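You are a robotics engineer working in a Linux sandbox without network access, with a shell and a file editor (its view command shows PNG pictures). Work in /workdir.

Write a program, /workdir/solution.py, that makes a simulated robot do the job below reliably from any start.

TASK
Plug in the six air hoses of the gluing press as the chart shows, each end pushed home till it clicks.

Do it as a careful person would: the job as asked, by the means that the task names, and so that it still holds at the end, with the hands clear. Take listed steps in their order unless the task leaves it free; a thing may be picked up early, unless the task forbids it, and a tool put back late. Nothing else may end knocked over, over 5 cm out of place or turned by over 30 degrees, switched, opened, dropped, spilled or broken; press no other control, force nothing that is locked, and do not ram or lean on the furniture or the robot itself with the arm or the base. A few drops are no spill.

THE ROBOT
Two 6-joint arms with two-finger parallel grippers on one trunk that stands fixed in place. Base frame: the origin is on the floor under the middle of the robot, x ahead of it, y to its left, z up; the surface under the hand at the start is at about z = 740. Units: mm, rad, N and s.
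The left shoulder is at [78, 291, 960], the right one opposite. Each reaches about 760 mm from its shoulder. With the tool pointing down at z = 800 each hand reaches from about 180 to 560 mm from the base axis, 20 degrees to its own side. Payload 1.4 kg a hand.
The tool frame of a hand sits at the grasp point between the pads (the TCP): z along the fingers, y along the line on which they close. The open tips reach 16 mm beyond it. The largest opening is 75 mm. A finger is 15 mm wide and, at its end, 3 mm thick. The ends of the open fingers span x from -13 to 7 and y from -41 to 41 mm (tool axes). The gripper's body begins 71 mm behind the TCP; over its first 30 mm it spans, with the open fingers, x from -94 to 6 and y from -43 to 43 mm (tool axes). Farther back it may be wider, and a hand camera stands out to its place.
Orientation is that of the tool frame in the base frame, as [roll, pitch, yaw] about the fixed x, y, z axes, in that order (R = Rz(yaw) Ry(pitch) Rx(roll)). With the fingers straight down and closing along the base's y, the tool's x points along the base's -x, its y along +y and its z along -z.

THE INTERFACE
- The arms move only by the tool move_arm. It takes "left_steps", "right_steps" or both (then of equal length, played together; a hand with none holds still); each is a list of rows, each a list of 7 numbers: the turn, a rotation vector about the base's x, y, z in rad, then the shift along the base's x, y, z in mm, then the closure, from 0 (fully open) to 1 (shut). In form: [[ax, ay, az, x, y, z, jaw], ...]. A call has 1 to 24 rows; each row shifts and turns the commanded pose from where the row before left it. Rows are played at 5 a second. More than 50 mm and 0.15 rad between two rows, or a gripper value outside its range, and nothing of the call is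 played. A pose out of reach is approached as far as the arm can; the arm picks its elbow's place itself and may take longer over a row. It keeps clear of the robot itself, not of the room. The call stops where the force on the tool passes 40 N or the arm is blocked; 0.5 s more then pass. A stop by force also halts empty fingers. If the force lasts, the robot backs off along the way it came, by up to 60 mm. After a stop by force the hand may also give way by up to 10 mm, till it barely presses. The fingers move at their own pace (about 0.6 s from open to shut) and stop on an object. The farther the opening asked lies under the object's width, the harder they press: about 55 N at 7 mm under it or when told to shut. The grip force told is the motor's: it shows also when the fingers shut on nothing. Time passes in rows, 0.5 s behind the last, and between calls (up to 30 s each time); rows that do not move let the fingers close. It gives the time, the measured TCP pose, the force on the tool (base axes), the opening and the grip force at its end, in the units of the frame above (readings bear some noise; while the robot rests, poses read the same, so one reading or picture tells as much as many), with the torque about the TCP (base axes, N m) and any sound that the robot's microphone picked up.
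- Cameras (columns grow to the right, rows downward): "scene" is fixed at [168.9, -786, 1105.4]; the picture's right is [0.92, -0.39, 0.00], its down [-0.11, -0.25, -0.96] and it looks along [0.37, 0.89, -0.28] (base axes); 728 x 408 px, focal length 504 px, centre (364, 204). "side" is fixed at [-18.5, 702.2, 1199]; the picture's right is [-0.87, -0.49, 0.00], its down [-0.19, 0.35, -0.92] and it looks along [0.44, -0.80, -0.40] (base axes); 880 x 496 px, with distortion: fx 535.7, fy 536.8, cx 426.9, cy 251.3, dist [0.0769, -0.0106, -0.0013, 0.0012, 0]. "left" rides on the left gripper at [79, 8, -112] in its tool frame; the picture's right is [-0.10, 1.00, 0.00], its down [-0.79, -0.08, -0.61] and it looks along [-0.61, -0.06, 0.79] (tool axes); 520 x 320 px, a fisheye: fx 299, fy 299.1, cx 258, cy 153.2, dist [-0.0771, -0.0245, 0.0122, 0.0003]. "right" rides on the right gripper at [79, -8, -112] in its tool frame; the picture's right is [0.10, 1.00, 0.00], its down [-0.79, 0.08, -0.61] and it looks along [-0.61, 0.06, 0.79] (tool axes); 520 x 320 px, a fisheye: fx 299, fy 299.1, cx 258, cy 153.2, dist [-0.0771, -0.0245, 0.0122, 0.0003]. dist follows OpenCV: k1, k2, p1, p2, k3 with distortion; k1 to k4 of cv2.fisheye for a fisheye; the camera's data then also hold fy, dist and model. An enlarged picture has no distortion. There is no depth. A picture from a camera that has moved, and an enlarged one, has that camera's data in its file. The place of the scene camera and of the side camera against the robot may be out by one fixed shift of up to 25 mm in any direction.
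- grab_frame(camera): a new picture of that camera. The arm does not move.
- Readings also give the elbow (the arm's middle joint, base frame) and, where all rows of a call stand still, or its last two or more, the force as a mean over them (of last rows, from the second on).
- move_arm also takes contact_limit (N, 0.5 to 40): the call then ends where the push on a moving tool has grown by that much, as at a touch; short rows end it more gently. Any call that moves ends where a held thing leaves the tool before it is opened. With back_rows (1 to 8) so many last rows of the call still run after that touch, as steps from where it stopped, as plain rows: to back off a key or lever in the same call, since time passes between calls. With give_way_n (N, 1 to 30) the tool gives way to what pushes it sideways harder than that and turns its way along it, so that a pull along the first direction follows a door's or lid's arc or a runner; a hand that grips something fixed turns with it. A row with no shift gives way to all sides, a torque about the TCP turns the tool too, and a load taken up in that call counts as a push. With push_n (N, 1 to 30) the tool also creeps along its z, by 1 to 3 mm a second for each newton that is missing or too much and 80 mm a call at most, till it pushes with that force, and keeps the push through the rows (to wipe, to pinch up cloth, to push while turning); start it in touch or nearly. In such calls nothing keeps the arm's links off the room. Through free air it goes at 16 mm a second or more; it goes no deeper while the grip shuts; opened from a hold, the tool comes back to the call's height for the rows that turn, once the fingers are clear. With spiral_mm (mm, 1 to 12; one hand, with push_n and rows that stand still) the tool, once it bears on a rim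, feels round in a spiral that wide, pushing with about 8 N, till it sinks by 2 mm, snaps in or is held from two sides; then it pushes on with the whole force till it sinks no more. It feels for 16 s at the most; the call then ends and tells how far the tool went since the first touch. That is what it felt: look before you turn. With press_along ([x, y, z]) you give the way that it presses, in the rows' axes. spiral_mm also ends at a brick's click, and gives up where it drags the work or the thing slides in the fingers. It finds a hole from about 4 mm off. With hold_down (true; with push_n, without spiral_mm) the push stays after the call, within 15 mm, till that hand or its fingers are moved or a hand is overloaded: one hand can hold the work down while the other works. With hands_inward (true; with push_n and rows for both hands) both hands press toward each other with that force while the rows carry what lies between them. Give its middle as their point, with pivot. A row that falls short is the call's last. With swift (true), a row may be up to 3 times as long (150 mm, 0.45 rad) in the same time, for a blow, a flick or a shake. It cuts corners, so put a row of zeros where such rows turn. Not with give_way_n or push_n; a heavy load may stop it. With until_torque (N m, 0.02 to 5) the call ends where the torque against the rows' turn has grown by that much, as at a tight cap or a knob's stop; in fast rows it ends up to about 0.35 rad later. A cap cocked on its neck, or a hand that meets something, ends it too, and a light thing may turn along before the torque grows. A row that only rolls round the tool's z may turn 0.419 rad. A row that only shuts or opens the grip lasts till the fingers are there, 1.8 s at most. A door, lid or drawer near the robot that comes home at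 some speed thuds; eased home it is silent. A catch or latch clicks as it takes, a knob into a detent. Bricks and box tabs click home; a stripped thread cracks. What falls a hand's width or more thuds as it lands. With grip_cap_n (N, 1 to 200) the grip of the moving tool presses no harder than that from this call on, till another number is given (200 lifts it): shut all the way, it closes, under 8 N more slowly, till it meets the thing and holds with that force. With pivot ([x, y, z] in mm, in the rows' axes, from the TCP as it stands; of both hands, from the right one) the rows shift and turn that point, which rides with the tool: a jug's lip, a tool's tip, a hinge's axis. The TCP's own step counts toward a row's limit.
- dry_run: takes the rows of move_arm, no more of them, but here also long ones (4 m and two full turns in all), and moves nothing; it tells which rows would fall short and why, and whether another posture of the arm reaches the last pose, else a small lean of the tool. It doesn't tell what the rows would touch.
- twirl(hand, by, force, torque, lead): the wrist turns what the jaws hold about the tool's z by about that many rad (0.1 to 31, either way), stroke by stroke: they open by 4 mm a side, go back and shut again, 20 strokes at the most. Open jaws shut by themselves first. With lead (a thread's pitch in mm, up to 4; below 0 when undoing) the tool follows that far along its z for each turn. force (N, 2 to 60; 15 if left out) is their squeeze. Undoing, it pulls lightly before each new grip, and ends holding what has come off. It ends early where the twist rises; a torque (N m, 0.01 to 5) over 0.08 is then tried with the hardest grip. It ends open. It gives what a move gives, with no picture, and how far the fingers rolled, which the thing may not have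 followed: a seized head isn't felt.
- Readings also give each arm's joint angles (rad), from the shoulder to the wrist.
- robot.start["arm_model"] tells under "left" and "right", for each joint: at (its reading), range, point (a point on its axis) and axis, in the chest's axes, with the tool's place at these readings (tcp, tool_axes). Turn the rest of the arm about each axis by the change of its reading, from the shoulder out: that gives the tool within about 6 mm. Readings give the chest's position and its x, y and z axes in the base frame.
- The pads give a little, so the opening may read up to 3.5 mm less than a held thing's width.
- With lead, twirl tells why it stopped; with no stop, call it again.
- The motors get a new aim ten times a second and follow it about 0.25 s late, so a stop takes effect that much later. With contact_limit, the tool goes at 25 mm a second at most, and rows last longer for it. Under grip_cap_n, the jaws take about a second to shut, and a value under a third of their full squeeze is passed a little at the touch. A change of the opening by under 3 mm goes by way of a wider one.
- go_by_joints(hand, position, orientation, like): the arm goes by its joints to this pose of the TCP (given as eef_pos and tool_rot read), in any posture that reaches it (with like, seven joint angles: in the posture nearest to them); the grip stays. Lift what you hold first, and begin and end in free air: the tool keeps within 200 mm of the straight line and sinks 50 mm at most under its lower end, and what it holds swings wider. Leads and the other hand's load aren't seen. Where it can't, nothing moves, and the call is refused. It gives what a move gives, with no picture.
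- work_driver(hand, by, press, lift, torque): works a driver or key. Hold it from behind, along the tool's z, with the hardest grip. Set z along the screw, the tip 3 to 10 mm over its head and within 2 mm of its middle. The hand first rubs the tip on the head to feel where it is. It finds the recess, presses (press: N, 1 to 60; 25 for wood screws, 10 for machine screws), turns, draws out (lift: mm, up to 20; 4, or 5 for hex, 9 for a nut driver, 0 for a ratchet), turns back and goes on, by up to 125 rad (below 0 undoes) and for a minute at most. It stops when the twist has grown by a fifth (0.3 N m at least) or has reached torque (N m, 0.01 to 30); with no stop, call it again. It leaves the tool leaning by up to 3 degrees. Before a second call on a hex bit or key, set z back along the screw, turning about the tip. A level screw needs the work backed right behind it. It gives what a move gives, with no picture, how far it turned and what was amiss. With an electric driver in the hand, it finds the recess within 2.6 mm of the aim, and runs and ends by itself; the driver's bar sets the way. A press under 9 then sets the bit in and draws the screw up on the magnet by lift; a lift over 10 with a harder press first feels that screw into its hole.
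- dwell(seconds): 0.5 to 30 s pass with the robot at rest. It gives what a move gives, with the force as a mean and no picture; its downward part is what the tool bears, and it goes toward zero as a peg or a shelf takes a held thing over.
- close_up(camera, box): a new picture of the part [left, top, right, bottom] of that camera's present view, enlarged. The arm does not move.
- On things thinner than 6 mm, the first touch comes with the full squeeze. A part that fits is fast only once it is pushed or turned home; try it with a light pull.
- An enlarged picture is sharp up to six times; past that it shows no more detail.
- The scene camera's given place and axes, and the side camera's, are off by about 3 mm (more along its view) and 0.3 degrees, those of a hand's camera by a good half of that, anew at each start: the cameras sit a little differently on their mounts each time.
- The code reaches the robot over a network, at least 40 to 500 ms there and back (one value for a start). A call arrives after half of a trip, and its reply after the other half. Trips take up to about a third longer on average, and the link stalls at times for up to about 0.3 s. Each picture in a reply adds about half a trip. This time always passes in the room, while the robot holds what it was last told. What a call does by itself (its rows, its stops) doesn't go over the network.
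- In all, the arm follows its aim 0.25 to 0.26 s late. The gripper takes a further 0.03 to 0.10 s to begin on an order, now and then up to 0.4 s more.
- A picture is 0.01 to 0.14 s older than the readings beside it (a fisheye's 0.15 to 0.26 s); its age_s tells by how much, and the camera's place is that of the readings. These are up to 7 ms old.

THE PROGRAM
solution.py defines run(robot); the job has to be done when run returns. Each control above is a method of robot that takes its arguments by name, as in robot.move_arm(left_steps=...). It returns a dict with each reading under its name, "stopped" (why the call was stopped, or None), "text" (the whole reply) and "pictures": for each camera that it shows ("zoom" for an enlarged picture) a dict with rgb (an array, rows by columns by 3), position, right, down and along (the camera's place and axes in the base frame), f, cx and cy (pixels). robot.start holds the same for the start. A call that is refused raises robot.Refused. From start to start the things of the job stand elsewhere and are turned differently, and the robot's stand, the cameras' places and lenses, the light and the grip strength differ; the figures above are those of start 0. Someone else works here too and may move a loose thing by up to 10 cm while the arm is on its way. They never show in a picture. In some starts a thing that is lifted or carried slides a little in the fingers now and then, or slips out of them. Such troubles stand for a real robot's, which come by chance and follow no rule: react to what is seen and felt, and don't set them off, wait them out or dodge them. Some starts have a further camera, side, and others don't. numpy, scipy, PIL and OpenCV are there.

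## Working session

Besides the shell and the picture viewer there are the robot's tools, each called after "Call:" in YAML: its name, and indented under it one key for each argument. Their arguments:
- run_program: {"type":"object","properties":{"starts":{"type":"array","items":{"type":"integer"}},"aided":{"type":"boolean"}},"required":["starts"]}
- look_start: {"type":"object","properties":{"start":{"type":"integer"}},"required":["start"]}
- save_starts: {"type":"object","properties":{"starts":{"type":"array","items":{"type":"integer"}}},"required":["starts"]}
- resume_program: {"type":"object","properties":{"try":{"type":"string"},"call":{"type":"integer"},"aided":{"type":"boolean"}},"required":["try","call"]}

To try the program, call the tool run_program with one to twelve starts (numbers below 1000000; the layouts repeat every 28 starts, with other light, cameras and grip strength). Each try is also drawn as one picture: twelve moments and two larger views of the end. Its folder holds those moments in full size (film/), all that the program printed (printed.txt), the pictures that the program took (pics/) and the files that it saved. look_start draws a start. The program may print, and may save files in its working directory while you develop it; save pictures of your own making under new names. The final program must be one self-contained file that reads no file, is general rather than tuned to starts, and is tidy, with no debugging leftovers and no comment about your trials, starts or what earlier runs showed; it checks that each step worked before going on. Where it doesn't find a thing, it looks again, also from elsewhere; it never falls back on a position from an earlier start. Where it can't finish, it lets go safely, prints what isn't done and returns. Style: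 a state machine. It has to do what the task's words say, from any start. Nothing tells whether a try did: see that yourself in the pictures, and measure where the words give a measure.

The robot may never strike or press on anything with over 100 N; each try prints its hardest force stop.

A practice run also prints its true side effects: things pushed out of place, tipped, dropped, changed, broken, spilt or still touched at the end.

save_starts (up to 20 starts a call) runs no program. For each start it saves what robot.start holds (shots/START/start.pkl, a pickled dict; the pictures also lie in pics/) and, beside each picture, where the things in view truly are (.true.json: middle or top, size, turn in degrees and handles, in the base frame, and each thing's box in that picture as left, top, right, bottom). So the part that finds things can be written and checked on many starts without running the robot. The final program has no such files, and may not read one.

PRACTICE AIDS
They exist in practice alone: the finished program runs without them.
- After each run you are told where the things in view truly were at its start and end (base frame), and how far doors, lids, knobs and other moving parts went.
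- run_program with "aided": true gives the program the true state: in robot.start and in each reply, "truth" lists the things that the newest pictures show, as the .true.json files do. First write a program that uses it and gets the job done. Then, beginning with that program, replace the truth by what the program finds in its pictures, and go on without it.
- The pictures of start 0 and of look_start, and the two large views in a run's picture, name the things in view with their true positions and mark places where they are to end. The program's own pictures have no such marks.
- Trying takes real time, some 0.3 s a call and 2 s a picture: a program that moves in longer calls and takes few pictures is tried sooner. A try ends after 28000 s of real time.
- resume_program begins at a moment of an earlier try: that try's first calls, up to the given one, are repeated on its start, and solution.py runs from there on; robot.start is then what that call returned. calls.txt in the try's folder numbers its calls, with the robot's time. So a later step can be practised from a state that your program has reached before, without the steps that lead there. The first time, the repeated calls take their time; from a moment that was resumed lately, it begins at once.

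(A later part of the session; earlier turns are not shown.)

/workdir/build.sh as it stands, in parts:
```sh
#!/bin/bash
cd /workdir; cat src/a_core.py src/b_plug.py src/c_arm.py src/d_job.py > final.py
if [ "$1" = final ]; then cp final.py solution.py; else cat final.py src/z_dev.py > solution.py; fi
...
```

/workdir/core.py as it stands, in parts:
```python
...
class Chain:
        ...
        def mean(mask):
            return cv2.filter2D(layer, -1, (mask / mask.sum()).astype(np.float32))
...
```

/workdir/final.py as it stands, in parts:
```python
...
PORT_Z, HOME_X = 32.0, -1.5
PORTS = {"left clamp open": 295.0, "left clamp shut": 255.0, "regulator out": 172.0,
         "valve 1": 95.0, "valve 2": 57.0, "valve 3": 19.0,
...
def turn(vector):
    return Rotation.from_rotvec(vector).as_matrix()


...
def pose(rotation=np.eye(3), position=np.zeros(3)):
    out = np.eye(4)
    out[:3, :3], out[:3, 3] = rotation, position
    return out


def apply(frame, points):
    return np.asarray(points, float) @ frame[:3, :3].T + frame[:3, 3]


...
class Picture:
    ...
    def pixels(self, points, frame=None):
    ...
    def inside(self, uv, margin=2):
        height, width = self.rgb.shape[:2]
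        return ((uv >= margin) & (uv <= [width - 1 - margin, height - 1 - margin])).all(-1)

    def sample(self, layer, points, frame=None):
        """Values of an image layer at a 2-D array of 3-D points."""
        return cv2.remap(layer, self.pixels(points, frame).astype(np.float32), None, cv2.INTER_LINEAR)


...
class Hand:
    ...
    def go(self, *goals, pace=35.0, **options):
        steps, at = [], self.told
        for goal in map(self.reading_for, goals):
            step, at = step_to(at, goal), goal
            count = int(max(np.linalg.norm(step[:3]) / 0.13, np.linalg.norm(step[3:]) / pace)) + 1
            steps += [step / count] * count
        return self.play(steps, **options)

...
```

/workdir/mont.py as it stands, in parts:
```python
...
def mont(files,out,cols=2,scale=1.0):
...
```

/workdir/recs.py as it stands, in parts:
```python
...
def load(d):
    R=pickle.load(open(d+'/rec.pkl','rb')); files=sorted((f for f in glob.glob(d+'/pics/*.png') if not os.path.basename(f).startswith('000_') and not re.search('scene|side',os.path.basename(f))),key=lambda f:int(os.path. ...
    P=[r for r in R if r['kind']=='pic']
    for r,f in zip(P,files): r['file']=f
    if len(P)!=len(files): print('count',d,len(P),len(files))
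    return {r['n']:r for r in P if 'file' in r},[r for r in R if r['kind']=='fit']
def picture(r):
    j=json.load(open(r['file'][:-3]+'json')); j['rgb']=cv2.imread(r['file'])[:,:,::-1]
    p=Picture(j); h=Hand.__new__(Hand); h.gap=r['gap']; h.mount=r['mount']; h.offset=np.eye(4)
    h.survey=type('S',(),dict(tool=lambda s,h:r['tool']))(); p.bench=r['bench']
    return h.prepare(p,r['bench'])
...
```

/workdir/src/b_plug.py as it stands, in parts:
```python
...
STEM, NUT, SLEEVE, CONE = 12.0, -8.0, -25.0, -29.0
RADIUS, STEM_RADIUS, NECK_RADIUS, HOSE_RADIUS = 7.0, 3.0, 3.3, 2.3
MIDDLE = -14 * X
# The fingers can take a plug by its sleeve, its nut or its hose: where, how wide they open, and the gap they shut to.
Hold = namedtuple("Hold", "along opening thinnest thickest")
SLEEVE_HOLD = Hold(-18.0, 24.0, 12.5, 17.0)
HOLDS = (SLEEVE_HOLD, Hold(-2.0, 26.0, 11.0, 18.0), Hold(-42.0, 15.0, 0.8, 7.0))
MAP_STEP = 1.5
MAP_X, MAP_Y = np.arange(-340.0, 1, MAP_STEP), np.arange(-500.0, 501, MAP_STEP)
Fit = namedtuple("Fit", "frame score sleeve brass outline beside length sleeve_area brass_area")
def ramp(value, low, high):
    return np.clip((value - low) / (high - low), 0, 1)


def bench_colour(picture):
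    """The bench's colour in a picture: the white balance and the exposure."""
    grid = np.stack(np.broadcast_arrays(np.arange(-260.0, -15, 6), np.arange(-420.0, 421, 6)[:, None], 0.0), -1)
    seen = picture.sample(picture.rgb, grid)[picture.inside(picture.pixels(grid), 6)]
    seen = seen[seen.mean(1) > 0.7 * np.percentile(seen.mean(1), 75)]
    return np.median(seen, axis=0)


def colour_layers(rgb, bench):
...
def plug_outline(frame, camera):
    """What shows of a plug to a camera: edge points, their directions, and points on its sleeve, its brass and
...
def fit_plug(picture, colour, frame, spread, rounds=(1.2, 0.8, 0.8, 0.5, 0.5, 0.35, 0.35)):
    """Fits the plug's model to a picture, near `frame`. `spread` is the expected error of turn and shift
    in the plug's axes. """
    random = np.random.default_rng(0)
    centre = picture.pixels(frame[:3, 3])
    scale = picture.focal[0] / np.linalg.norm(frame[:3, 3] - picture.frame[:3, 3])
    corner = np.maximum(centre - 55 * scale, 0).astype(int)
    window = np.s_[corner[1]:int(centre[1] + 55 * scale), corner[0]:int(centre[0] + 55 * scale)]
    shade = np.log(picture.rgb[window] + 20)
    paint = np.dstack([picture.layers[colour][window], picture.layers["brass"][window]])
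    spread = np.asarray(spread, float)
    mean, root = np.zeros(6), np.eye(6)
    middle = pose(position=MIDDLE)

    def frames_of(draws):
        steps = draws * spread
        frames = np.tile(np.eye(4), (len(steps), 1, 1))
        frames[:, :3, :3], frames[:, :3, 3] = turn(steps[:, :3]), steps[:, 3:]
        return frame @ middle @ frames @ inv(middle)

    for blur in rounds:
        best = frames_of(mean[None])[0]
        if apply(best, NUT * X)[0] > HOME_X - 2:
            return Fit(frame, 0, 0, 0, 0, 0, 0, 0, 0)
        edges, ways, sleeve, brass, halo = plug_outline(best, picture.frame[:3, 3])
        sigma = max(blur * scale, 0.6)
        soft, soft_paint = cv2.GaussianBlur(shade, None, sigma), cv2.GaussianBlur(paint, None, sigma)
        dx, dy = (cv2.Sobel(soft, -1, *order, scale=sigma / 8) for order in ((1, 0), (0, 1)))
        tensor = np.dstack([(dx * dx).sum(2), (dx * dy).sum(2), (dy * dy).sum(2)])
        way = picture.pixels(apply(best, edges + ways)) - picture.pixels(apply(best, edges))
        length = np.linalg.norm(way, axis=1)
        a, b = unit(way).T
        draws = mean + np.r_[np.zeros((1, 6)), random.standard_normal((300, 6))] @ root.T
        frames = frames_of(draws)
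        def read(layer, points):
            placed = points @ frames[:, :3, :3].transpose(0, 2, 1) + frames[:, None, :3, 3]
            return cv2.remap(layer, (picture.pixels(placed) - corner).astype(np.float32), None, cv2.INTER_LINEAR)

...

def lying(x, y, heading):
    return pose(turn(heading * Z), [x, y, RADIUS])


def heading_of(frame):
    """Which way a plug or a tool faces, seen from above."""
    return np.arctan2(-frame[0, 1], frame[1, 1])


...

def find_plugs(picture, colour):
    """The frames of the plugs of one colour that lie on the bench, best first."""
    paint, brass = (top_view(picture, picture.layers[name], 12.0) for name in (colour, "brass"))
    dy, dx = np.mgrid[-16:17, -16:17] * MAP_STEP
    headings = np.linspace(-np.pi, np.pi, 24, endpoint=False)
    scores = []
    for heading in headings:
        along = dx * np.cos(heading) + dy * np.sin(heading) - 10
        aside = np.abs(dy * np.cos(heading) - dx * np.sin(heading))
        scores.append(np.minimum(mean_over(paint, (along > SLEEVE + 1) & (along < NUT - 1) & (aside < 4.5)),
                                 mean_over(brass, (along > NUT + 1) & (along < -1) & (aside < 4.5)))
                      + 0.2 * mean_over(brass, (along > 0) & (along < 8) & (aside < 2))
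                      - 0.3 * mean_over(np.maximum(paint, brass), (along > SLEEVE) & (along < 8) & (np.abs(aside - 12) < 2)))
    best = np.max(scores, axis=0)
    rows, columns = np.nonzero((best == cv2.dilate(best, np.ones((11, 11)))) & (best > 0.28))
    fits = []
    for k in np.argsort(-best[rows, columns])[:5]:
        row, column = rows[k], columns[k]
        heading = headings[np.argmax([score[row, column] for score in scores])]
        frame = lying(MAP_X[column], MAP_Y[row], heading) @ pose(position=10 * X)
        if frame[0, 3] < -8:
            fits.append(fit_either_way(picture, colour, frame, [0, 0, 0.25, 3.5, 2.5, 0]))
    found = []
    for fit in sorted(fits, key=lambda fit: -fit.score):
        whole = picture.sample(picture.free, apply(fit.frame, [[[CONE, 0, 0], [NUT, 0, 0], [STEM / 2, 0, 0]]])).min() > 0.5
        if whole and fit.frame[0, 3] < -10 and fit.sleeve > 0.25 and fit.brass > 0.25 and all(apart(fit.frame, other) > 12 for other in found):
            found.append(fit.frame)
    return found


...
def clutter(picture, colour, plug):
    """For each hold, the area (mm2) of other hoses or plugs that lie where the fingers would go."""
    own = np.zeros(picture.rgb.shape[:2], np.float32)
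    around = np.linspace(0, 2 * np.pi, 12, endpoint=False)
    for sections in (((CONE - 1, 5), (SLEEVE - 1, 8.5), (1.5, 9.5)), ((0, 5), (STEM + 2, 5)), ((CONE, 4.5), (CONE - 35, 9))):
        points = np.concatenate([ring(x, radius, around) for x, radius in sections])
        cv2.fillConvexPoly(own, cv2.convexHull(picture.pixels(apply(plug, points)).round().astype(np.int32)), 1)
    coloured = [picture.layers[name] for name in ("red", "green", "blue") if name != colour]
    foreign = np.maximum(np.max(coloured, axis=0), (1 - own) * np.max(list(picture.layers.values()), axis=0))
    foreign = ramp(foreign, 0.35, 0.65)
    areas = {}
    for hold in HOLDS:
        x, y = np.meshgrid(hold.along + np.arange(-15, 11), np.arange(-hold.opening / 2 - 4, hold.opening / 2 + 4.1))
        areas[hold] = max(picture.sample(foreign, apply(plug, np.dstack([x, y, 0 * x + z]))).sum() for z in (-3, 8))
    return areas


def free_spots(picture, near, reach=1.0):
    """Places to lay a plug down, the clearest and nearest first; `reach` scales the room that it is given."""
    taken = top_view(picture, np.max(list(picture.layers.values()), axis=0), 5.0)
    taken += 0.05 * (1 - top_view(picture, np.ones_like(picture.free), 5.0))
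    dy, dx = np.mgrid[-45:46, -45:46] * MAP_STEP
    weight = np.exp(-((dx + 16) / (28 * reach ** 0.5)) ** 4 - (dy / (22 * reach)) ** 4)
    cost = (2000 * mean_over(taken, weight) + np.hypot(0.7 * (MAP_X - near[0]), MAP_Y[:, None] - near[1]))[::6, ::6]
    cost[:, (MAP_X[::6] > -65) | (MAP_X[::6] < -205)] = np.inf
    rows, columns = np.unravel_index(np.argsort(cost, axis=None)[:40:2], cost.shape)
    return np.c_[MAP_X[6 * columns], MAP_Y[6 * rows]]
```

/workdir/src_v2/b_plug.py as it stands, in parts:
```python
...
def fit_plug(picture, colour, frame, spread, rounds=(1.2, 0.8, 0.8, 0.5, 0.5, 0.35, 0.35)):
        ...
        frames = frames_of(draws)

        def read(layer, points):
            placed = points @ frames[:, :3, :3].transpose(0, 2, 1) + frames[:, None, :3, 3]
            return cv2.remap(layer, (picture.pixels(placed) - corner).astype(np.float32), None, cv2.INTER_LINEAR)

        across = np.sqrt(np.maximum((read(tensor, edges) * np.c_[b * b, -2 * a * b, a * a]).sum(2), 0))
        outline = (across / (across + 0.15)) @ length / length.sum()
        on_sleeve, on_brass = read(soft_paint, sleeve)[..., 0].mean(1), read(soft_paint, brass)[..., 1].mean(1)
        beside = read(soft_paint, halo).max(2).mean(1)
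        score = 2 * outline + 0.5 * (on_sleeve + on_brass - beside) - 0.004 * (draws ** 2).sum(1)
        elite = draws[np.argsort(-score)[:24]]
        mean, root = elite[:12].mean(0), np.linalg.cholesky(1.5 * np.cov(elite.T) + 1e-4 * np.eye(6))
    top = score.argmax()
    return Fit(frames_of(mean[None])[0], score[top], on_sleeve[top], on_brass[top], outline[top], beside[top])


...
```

View /workdir/tmp/a.png

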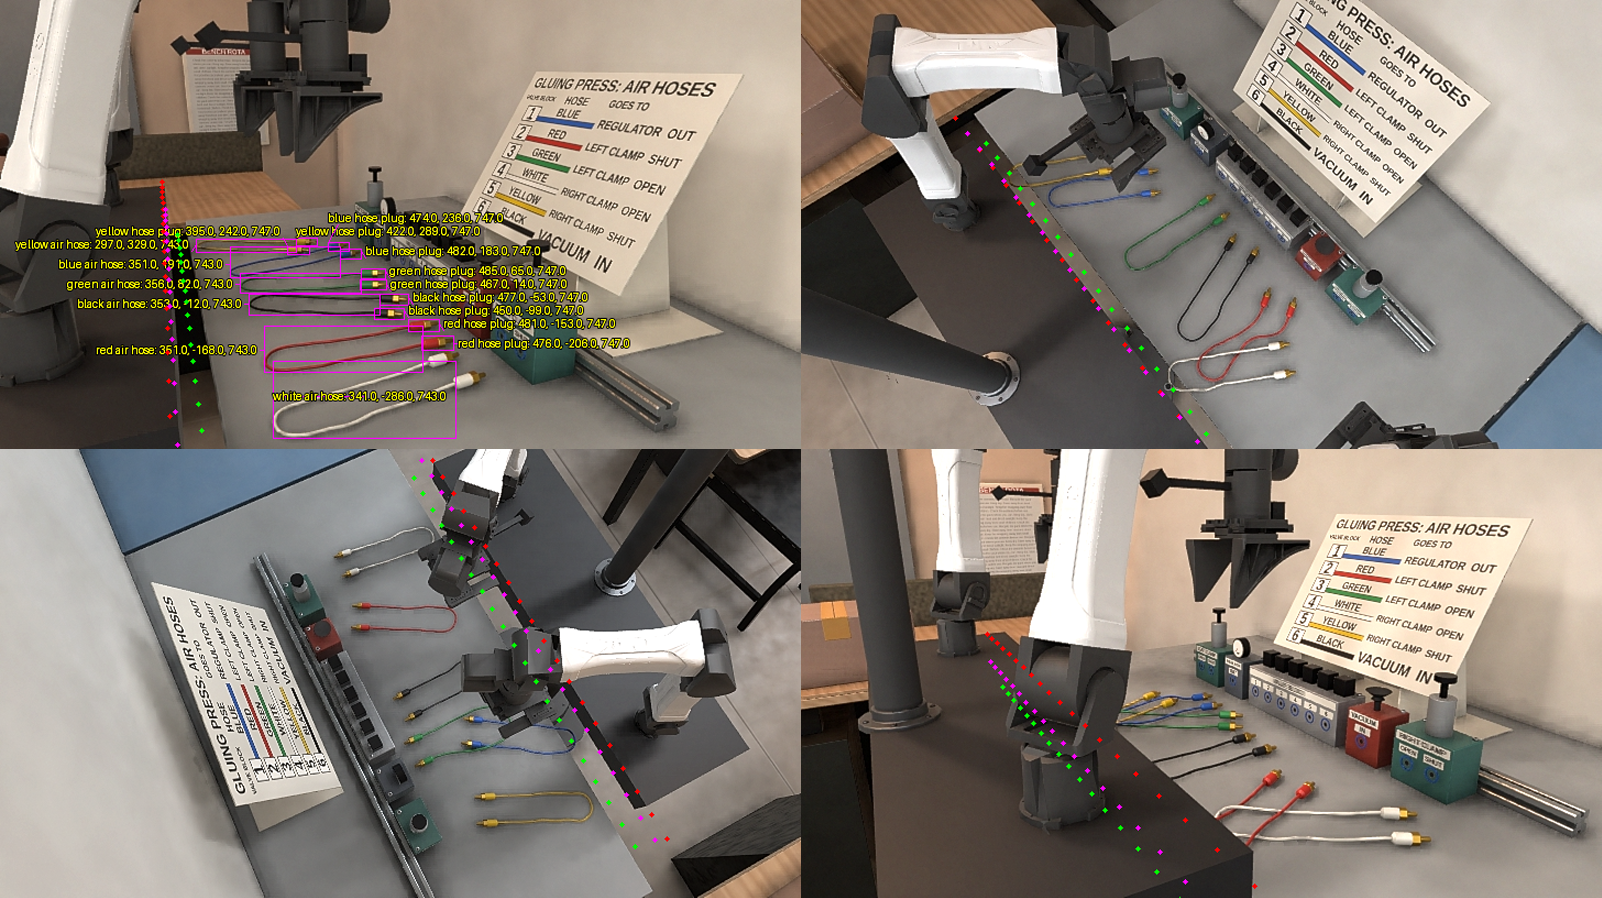

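```bash
cd /workdir && cp src_v2/b_plug.py src/b_plug.py && python3 - <<'E'
s=open('src/b_plug.py').read()
s=s.replace('''# The fingers can take a plug by its sleeve, its nut or its hose: where, how wide they open, and the gap they shut to.
Hold = namedtuple("Hold", "along opening thinnest thickest")
SLEEVE_HOLD = Hold(-18.0, 24.0, 12.5, 17.0)
HOLDS = (SLEEVE_HOLD, Hold(-2.0, 26.0, 11.0, 18.0), Hold(-42.0, 15.0, 0.8, 7.0))
''','''# The fingers can take a plug by its sleeve, its nut or its hose: where, how wide they open, and the gap they shut to.
Hold = namedtuple("Hold", "part along opening thinnest thickest")
SLEEVE_HOLD, NUT_HOLD = Hold("sleeve", -18.0, 24.0, 12.5, 17.0), Hold("nut", -2.0, 26.0, 11.0, 18.0)
HOSE_HOLD = Hold("hose", CONE, 16.0, 0.8, 4.8)
TIP_TO_TIP, TRACE_STEP = 525.0, 6.0
''')
s=s.replace("""        on_sleeve, on_brass = read(soft_paint, sleeve)[..., 0].mean(1), read(soft_paint, brass)[..., 1].mean(1)
""","""        on_sleeve, on_brass = read(soft_paint, sleeve)[..., 0].mean(1), read(soft_paint, brass)[..., 1].mean(1)
""")
s=s.replace("""        best = frames_of(mean[None])[0]
        if apply(best, NUT * X)[0] > HOME_X - 2:
            return Fit(frame, 0, 0, 0, 0, 0)
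        edges, ways, sleeve, brass, halo = plug_outline(best, picture.frame[:3, 3])
""","""        best = frames_of(mean[None])[0]
        parts = edges, ways, sleeve, brass, halo = plug_outline(best, picture.frame[:3, 3])
        if not all(map(len, parts)):
            return nothing
""")
s=s.replace("""    shade = np.log(picture.rgb[window] + 20)
""","""    nothing = Fit(frame, 0, 0, 0, 0, 0)
    if not picture.inside(centre, -10 * scale):
        return nothing
    shade = np.log(picture.rgb[window] + 20)
""")
s=s.replace('''def bench_colour(picture):
    """The bench's colour in a picture: the white balance and the exposure."""
    grid = np.stack(np.broadcast_arrays(np.arange(-260.0, -15, 6), np.arange(-420.0, 421, 6)[:, None], 0.0), -1)
    seen = picture.sample(picture.rgb, grid)[picture.inside(picture.pixels(grid), 6)]
    seen = seen[seen.mean(1) > 0.7 * np.percentile(seen.mean(1), 75)]
    return np.median(seen, axis=0)
''','''def bench_colour(picture):
    """The bench's colour in a picture: the white balance and the exposure."""
    grid = np.stack(np.broadcast_arrays(np.arange(-300.0, -15, 6), np.arange(-450.0, 451, 6)[:, None], 0.0), -1)
    seen = picture.sample(picture.rgb, grid)[picture.inside(picture.pixels(grid), 6)]
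    if len(seen) < 50:
        seen = picture.rgb.reshape(-1, 3)
    return np.median(seen[seen.mean(1) >= 0.7 * np.percentile(seen.mean(1), 75)], axis=0) + 0.1
''')
s=s.replace('''def lying(x, y, heading):
    return pose(turn(heading * Z), [x, y, RADIUS])
''','''def lying(x, y, heading, pitch=0.0):
    """A plug on the bench; a bent hose may tip it on its nose, and another hose may prop its nose up."""
    return pose(turn(heading * Z) @ turn(-pitch * Y), [x, y, RADIUS - SLEEVE * np.sin(max(pitch, 0))])


def fit_lying(picture, colour, plug):
    """Fits a plug that lies on the bench, level or not."""
    flat = fit_plug(picture, colour, lying(*plug[:2, 3], heading_of(plug)), [0, 0, .05, 2.5, 2.5, 0])
    tipped = max((fit_plug(picture, colour, lying(*plug[:2, 3], heading_of(plug), pitch), [.25, .04, .08, 4, 3, 1])
                  for pitch in (-0.33, -0.17, 0.17)), key=lambda fit: fit.score)
    if tipped.score < flat.score + 0.12:
        return flat
    axis = tipped.frame[:3, 0]
    level = lying(0, 0, np.arctan2(axis[1], axis[0]), np.arcsin(axis[2]))
    return tipped._replace(frame=pose(level[:3, :3], tipped.frame[:3, 3]))
''')
s=s.replace('''    """For each hold, the area (mm2) of other hoses or plugs that lie where the fingers would go."""''','''    """For the holds on a plug, the area (mm2) of other hoses or plugs that lie where the fingers would go."""''')
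s=s.replace("    for hold in HOLDS:\n","    for hold in (SLEEVE_HOLD, NUT_HOLD):\n")
s=s.replace('''def free_spots(''','''def trace_hose(picture, colour, plug, length):
    """Follows a hose from its plug by a beam search: a place and a heading (towards the plug) for every step."""
    paint = cv2.GaussianBlur(picture.layers[colour] * picture.free, None, 1.0)
    bends = np.linspace(-0.6, 0.6, 13)
    start = apply(plug, CONE * X + np.arange(-2, 3)[:, None] * Y)
    paths, scores = np.c_[start[:, :2], np.full(5, heading_of(plug))][:, None], np.zeros(5)
    for count in range(1, int(length / TRACE_STEP)):
        x, y, heading = paths[:, -1].T[..., None]
        heading = heading + bends
        ends = np.dstack([x - TRACE_STEP * np.cos(heading), y - TRACE_STEP * np.sin(heading), heading])
        height = np.full(heading.shape, HOSE_RADIUS + (start[0, 2] - HOSE_RADIUS) * 0.75 ** count)
        total = (scores[:, None] + picture.sample(paint, np.dstack([ends[..., :2], height])) - 1.2 * bends ** 2).ravel()
        order = np.argsort(-total)
        _, firsts = np.unique(np.round(ends.reshape(-1, 3)[order] / [2, 2, 0.25]), axis=0, return_index=True)
        keep = order[np.sort(firsts)[:250]]
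        paths, scores = np.concatenate([paths[keep // len(bends)], ends.reshape(-1, 1, 3)[keep]], axis=1), total[keep]
    return paths[0]


def judge_hose(picture, colour, places):
    """For places (x, y, heading): how well the hose shows there, and the area (mm2) of what lies beside it."""
    def strip(layer, half_length, asides):
        along, aside = (grid.ravel() for grid in np.meshgrid(np.arange(-half_length, half_length + 1.0), asides))
        x, y, heading = places.T[..., None]
        cos, sin = np.cos(heading), np.sin(heading)
        x, y = x + along * cos - aside * sin, y + along * sin + aside * cos
        return picture.sample(layer * picture.free, np.dstack([x, y, 0 * x + HOSE_RADIUS]))

    anything = ramp(np.max(list(picture.layers.values()), axis=0), 0.35, 0.65)
    return (strip(picture.layers[colour], 8, np.arange(-1.5, 2)).mean(1),
            strip(anything, 12, np.r_[-13:-6, 7:14]).sum(1))


def find_hose(picture, colour, frame):
    """The frame of a hose that passes near the expected one, or None."""
    shifts, turns = (grid.ravel() for grid in np.meshgrid(np.arange(-12, 12.1, 0.5), np.arange(-0.4, 0.41, 0.1)))
    places = np.c_[apply(frame, shifts[:, None] * Y)[:, :2], heading_of(frame) + turns]
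    shown, _ = judge_hose(picture, colour, places)
    best = np.argmax(shown - 0.008 * np.abs(shifts) - 0.1 * np.abs(turns))
    return lying(*places[best]) if shown[best] > 0.35 else None


def free_spots(''')
open('src/b_plug.py','w').write(s)
E
sed -i 's/^HOLDS = .*//' src/b_plug.py; cat src/a_core.py src/b_plug.py src/c_arm.py > final.py; cat > v_trace.py <<'E'
from recs import *
import time
ims=[]
for d in sys.argv[1:]:
    P,F=load(d); done=set()
    for n,r in P.items():
        col=r.get('colour') or {'valve 2':'red','valve 5':'yellow','left clamp open':'green','valve 4':'white','valve 6':'black'}.get(r['port'])
        if r['zoom'] or r['state']!='find_plug' or col in done or col not in os.environ.get('C','red yellow').split(): continue
        done.add(col); p=picture(r); im=np.clip(p.rgb[:,:,::-1]*min(2,125/np.median(p.rgb)),0,255).astype(np.uint8); im=cv2.resize(im,None,fx=1,fy=1)
        for plug in find_plugs(p,col)[:2]:
            tr=trace_hose(p,col,plug,240); sh,cr=judge_hose(p,col,tr)
            for u,s,c in zip(p.pixels(np.c_[tr[:,:2],np.full(len(tr),2.3)]),sh,cr):
                cv2.circle(im,(int(u[0]*16),int(u[1]*16)),20,(255,255,0) if s>.4 and c<5 else (255,0,255) if s>.4 else (0,0,0),-1,cv2.LINE_AA,4)
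        for u in p.pixels([[-290,y,0] for y in range(-450,451,30)]): cv2.circle(im,(int(u[0]),int(u[1])),1,(0,255,0),-1)
        im=im[::-1,::-1][110:].copy(); cv2.putText(im,f'{d[-2:]} {n} {col}',(2,14),0,.5,(0,255,255)); ims.append(im)
mont(ims[:18],'tmp/a.png',3,1)
E
C="red yellow" python3 v_trace.py runs/014_start*
```

```text
count runs/014_start79 117 118
```

View /workdir/tmp/a.png

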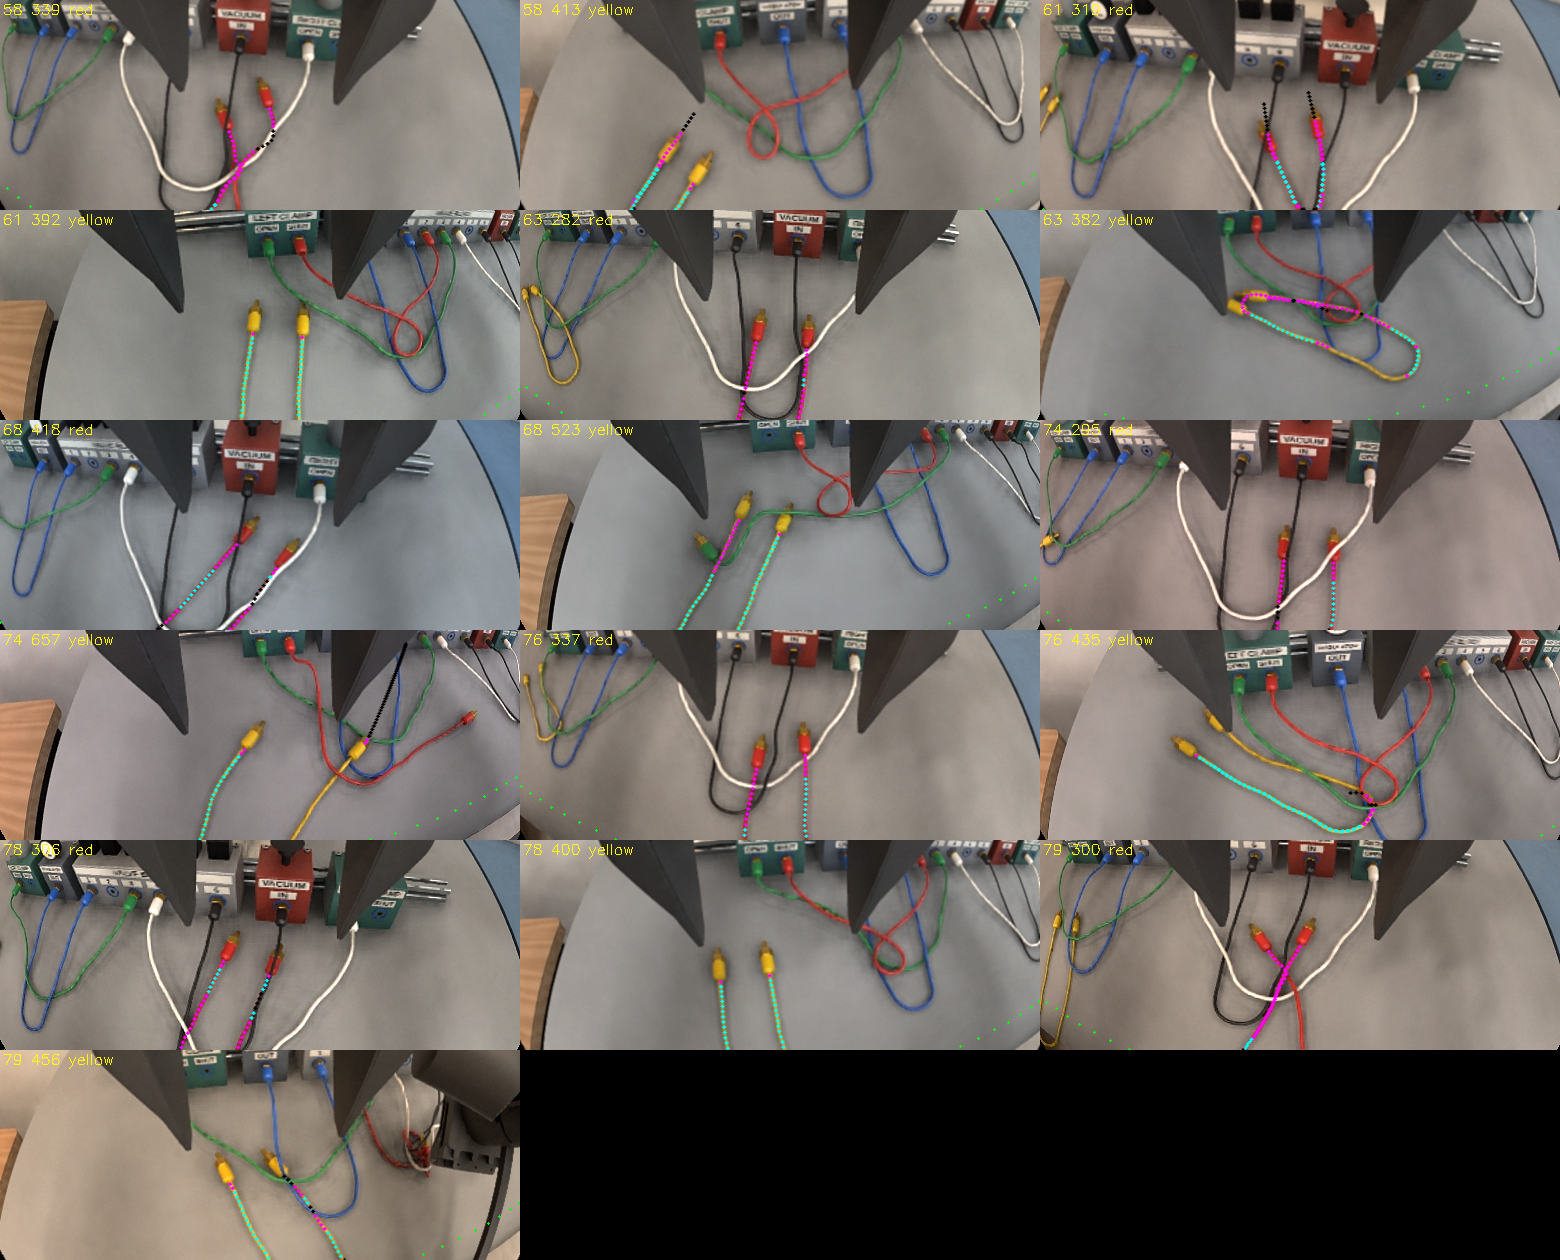

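```bash
cd /workdir; ls; wc -l src/*.py; cat build.sh; cat src/a_core.py
```

```text
__pycache__
arm.py
bench.py
build.sh
calib1.py
calib2.py
core.py
dev.py
final.py
fitarm.py
fitarm2.py
kin.py
loc.py
mock.py
mont.py
pics
plug.py
recs.py
runs
seq.py
shots
solution.py
src
src_v2
start0
t_clut.py
t_col.py
t_conv.py
t_cross.py
t_fing.py
t_held.py
t_held2.py
t_held3.py
t_held4.py
t_hi.py
t_lie.py
t_lie2.py
t_loc.py
t_plug.py
t_push.py
t_reach.py
t_stiff.py
t_top.py
tmp
v_find.py
v_fit.py
v_trace.py
viz.py
  253 src/a_core.py
  287 src/b_plug.py
  165 src/c_arm.py
  366 src/d_job.py
   45 src/x_exp.py
   57 src/z_dev.py
 1173 total
#!/bin/bash
cd /workdir; cat src/a_core.py src/b_plug.py src/c_arm.py src/d_job.py > final.py
if [ "$1" = final ]; then cp final.py solution.py; else cat final.py src/z_dev.py > solution.py; fi
python3 -c "import final"
from collections import Counter, namedtuple
from itertools import product

import cv2
import numpy as np
from scipy.optimize import least_squares
from scipy.spatial.transform import Rotation

# The press in its own frame: x = 0 on the port face, y to the left, z = 0 on the bench.
BENCH_Z = 740.0
PORT_Z, HOME_X = 32.0, -1.5
PORTS = {"left clamp open": 295.0, "left clamp shut": 255.0, "regulator out": 172.0,
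         "valve 1": 95.0, "valve 2": 57.0, "valve 3": 19.0,
         "valve 4": -19.0, "valve 5": -57.0, "valve 6": -95.0,
         "vacuum in": -172.0, "right clamp open": -255.0, "right clamp shut": -295.0}
PORT_Y = np.array(list(PORTS.values()))
LABELS = ([(y, 50.0, 15.1, 5.6) for y in PORT_Y]
          + [(y, 67.0, half, 6.1) for y, half in ((275, 42.1), (172, 28.1), (0, 114.1), (-172, 28.1), (-275, 42.1))])
X, Y, Z = np.eye(3)


def turn(vector):
    return Rotation.from_rotvec(vector).as_matrix()


def turn_of(matrix):
    return Rotation.from_matrix(matrix).as_rotvec()


def pose(rotation=np.eye(3), position=np.zeros(3)):
    out = np.eye(4)
    out[:3, :3], out[:3, 3] = rotation, position
    return out


def apply(frame, points):
    return np.asarray(points, float) @ frame[:3, :3].T + frame[:3, 3]


def nudge(frame, step):
    """Turns a frame about its own origin and shifts it, both in the outer axes."""
    return pose(turn(step[:3]) @ frame[:3, :3], frame[:3, 3] + step[3:])


def step_to(frame, goal):
    return np.r_[turn_of(goal[:3, :3] @ frame[:3, :3].T), goal[:3, 3] - frame[:3, 3]]


def unit(vector):
    return vector / np.maximum(np.linalg.norm(vector, axis=-1, keepdims=True), 1e-9)


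def tool_axes(heading, lean):
    """The tool facing `heading`, its fingers leaning forward from straight down by `lean`."""
    return turn(heading * Z) @ turn(-lean * Y) @ np.diag([-1.0, 1.0, -1.0])


def mean_over(layer, mask):
    return cv2.filter2D(layer, -1, (mask / mask.sum()).astype(np.float32))


inv = np.linalg.inv


class Picture:
    """A camera picture with its lens; `frame` is the camera's pose in the press frame."""

    def __init__(self, data):
        self.rgb = np.asarray(data["rgb"]).astype(np.float32)
        self.focal = np.array([data["f"], data.get("fy", data["f"])], float)
        self.centre = np.array([data["cx"], data["cy"]], float) - 0.5
        self.fisheye = np.array(data["dist"], float) if data.get("model") == "fisheye" else None
        u, _, vt = np.linalg.svd(np.array([data["right"], data["down"], data["along"]], float).T)
        self.told = pose(u @ vt, data["position"])
        self.frame = self.told

    def pixels(self, points, frame=None):
        frame = self.frame if frame is None else frame
        v = (np.asarray(points, float) - frame[:3, 3]) @ frame[:3, :3]
        if self.fisheye is None:
            return v[..., :2] / np.maximum(v[..., 2:], 1e-3) * self.focal + self.centre
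        r = np.maximum(np.hypot(v[..., 0], v[..., 1]), 1e-9)
        angle = np.arctan2(r, v[..., 2])
        bent = angle * np.polyval(np.r_[self.fisheye[::-1], 1.0], np.minimum(angle, 1.2) ** 2)
        return v[..., :2] * (bent / r)[..., None] * self.focal + self.centre

    def inside(self, uv, margin=2):
        height, width = self.rgb.shape[:2]
        return ((uv >= margin) & (uv <= [width - 1 - margin, height - 1 - margin])).all(-1)

    def sample(self, layer, points, frame=None):
        """Values of an image layer at a 2-D array of 3-D points."""
        return cv2.remap(layer, self.pixels(points, frame).astype(np.float32), None, cv2.INTER_LINEAR)


class Chain:
    """The joints of one arm."""
    USED = [0, 1, 3, 4, 5, 6]
    READY = np.array([0.3, 0.6, 1.5, 0.3, 1.57, 0.0])

    def __init__(self, model, chest):
        self.rest = np.array(model["at"], float)[self.USED]
        self.limits = np.array(model["range"], float)[self.USED]
        self.points = np.array(model["point"], float)[self.USED] + chest
        self.axes = unit(np.array(model["axis"], float)[self.USED])
        u, _, vt = np.linalg.svd(np.array(model["tool_axes"], float).T)
        self.tool = pose(u @ vt, np.array(model["tcp"], float) + chest)

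    def forward(self, angles):
        """The tool's pose, and how it turns and shifts with each joint."""
        frame, axes, points = np.eye(4), [], []
        for rotation, axis, point in zip(turn(self.axes * (angles - self.rest)[:, None]), self.axes, self.points):
            axes.append(frame[:3, :3] @ axis)
            points.append(apply(frame, point))
            frame = frame @ pose(rotation, point - rotation @ point)
        frame = frame @ self.tool
        return frame, np.c_[axes, np.cross(axes, frame[:3, 3] - points)].T

    def solve(self, goal, angles):
        """Joint angles for a pose, and whether they reach it with room to spare."""
        weight = np.array([1, 1, 1, 1 / 300, 1 / 300, 1 / 300])
        low, high = self.limits[:, 0] + [.05, .05, .3, .05, .05, .05], self.limits[:, 1] - .05
        for _ in range(40):
            frame, jacobian = self.forward(angles)
            miss, jacobian = step_to(frame, goal) * weight, jacobian * weight[:, None]
            if np.linalg.norm(miss) < 1e-3:
                return angles, True
            step = jacobian.T @ np.linalg.solve(jacobian @ jacobian.T + 1e-3 * np.eye(6), miss)
            angles = np.clip(angles + step * min(1, 0.4 / np.abs(step).max()), low, high)
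        return angles, False


def label_edges():
    """Points along the labels' borders, with outward normals."""
    points, normals = [], []
    for y, z, half_width, half_height in LABELS:
        for side in (1, -1):
            for t in np.arange(3 - half_width, half_width - 2.5, 3.0):
                points.append((0, y + t, z + side * half_height))
                normals.append(side * Z)
            for t in (-3, 0, 3):
                points.append((0, y + side * half_width, z + t))
                normals.append(side * Y)
    return np.array(points), np.array(normals)


EDGE_POINTS, EDGE_NORMALS = label_edges()


def port_marks(picture):
    """Places on the port face that look like a port with its label, and how strongly."""
    ys, zs = np.arange(-380.0, 381), np.arange(-30.0, 111)
    face = picture.sample(picture.rgb, np.stack(np.broadcast_arrays(0.0, ys, zs[:, None]), -1))
    blue = np.clip((face[..., 2] - face[..., :2].max(2)) / (face.mean(2) + 10), -0.1, 0.5)
    pale = np.log(cv2.morphologyEx(face.min(2), cv2.MORPH_CLOSE, np.ones((4, 4))) + 25)
    dz, dy = np.mgrid[-28:29, -20:21]

    def contrast(layer, inner, *outer):
        return mean_over(layer, inner) - np.max([mean_over(layer, mask) for mask in outer], axis=0)

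    radius = np.hypot(dy, dz)
    ring = contrast(blue, np.abs(radius - 8.7) < 1.3, radius < 5.5, np.abs(radius - 13) < 1.3)
    across, up = np.abs(dy), np.abs(dz - 18)
    label = contrast(pale, (across <= 14) & (up <= 4), (across <= 13) & (dz >= 25) & (dz <= 27),
                     (across <= 13) & (dz >= 9) & (dz <= 11), (np.abs(dy - 18) <= 1) & (up <= 4),
                     (np.abs(dy + 18) <= 1) & (up <= 4))
    score = np.clip(ring / 0.15, 0, 1.5) + np.clip(label / 0.2, 0, 1.5)
    score = cv2.GaussianBlur(score + 0.2 * (ring + label), None, 1.0)
    rows, columns = np.nonzero((score == cv2.dilate(score, np.ones((15, 15)))) & (score > 0.45))
    order = np.argsort(-score[rows, columns])[:20]
    rows, columns = rows[order], columns[order]
    return np.c_[np.zeros(len(rows)), ys[columns], zs[rows]], score[rows, columns]


def match_ports(picture, spread):
    """The camera pose that puts the most marks on ports, near the expected pose."""
    marks, strength = port_marks(picture)
    ports = np.c_[np.zeros(12), PORT_Y, np.full(12, PORT_Z)]
    seen, expected = picture.pixels(marks), picture.pixels(ports)
    slope = np.stack([(picture.pixels(ports, nudge(picture.frame, step)) - expected) / step.sum()
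                      for step in np.diag([1e-3] * 3 + [0.1] * 3)], -1)
    noise = 1.2 * np.linalg.norm(picture.pixels(ports + Z) - expected, axis=1) + 0.7
    best = (0.0, [])
    for first in np.ndindex(min(len(marks), 8), 12):
        step, cover, pairs, total = np.zeros(6), spread, [], 0.0
        free = np.ones((len(marks), 12), bool) & picture.inside(expected, -40)
        while True:
            miss = seen[:, None] - expected - slope @ step
            width = slope @ cover @ slope.transpose(0, 2, 1) + noise[:, None, None] ** 2 * np.eye(2)
            distance = np.where(free, np.einsum("mpi,pij,mpj->mp", miss, inv(width), miss), np.inf)
            mark, port = np.unravel_index((distance - 4 * strength[:, None]).argmin(), free.shape) if pairs else first
            if distance[mark, port] > 12:
                break
            gain = cover @ slope[port].T @ inv(width[port])
            step, cover = step + gain @ miss[mark, port], cover - gain @ slope[port] @ cover
            total += 1 + strength[mark] - distance[mark, port] / 10
            pairs.append((mark, port))
            free[mark], free[:, port] = False, False
        if total > best[0]:
            best = (total, pairs)
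    if not best[1]:
        return picture.frame, 0
    mark, port = np.array(best[1]).T
    prior = np.linalg.cholesky(inv(spread)).T
    fit = least_squares(lambda s: np.r_[((picture.pixels(ports[port], nudge(picture.frame, s)) - seen[mark])
                                         / noise[port, None]).ravel(), prior @ s],
                        np.zeros(6), x_scale=[.01] * 3 + [1] * 3, loss="soft_l1")
    return nudge(picture.frame, fit.x), len(mark)


def find_label_edges(picture, frame, reach):
    """For the label border points that show: the point, its pixel, and the border's normal there."""
    along = np.cross(X, EDGE_NORMALS)
    offsets = np.arange(-reach - 1, reach + 1.01, 0.25)
    line = EDGE_POINTS[:, None] + offsets[:, None] * EDGE_NORMALS[:, None]
    pale = picture.rgb.min(2)
    profile = np.mean([picture.sample(pale, line + t * along[:, None], frame) for t in (-1, 0, 1)], axis=0)
    drop = profile[:, :-4] - profile[:, 4:]
    k, i = np.clip(drop.argmax(1), 1, drop.shape[1] - 2), np.arange(len(drop))
    before, peak, after = drop[i, k - 1], drop[i, k], drop[i, k + 1]
    shift = offsets[k + 2] + 0.125 * (before - after) / np.minimum(before - 2 * peak + after, -1e-3)
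    found = EDGE_POINTS + shift[:, None] * EDGE_NORMALS
    pixel = picture.pixels(found, frame)
    tangent = unit(picture.pixels(found + along, frame) - pixel)
    normal = np.c_[tangent[:, 1], -tangent[:, 0]]
    scale = np.abs(((picture.pixels(found + EDGE_NORMALS, frame) - pixel) * normal).sum(1))
    good = ((peak >= np.maximum(before, after)) & (peak > 0.07 * profile[i, k]) & (profile[i, k] > 55)
            & (profile.min(1) > 10) & (scale > 0.6) & picture.inside(pixel, 4))
    return EDGE_POINTS[good], pixel[good], normal[good], 0.3 + 0.1 * scale[good]


def sight_press(picture, spread):
    """The camera's pose from the press's labels: (step from the expected pose, its covariance), or None."""
    prior = np.linalg.cholesky(inv(spread)).T
    frame, matched = match_ports(picture, spread)
    if not matched:
        return None
    step = step_to(picture.frame, frame)
    for reach in (2.5, 1.5, 1.0):
        points, pixel, normal, noise = find_label_edges(picture, nudge(picture.frame, step), reach)
        if len(points) < 25:
            return None

        def misses(s):
            return ((picture.pixels(points, nudge(picture.frame, s)) - pixel) * normal).sum(1) / noise

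        fit = least_squares(lambda s: np.r_[misses(s), 3 * prior @ s], step, x_scale=[.01] * 3 + [1] * 3, loss="cauchy")
        step = fit.x
    close = np.abs(misses(step)) < 1.2
    if close.sum() < 25 or close.mean() < 0.55:
        return None
    slope = np.stack([(misses(step + d) - misses(step)) / d.sum() for d in np.diag([1e-4] * 3 + [0.01] * 3)], -1)[close]
    return step, inv(slope.T @ slope / 9 + 1e-3 * inv(spread))
```

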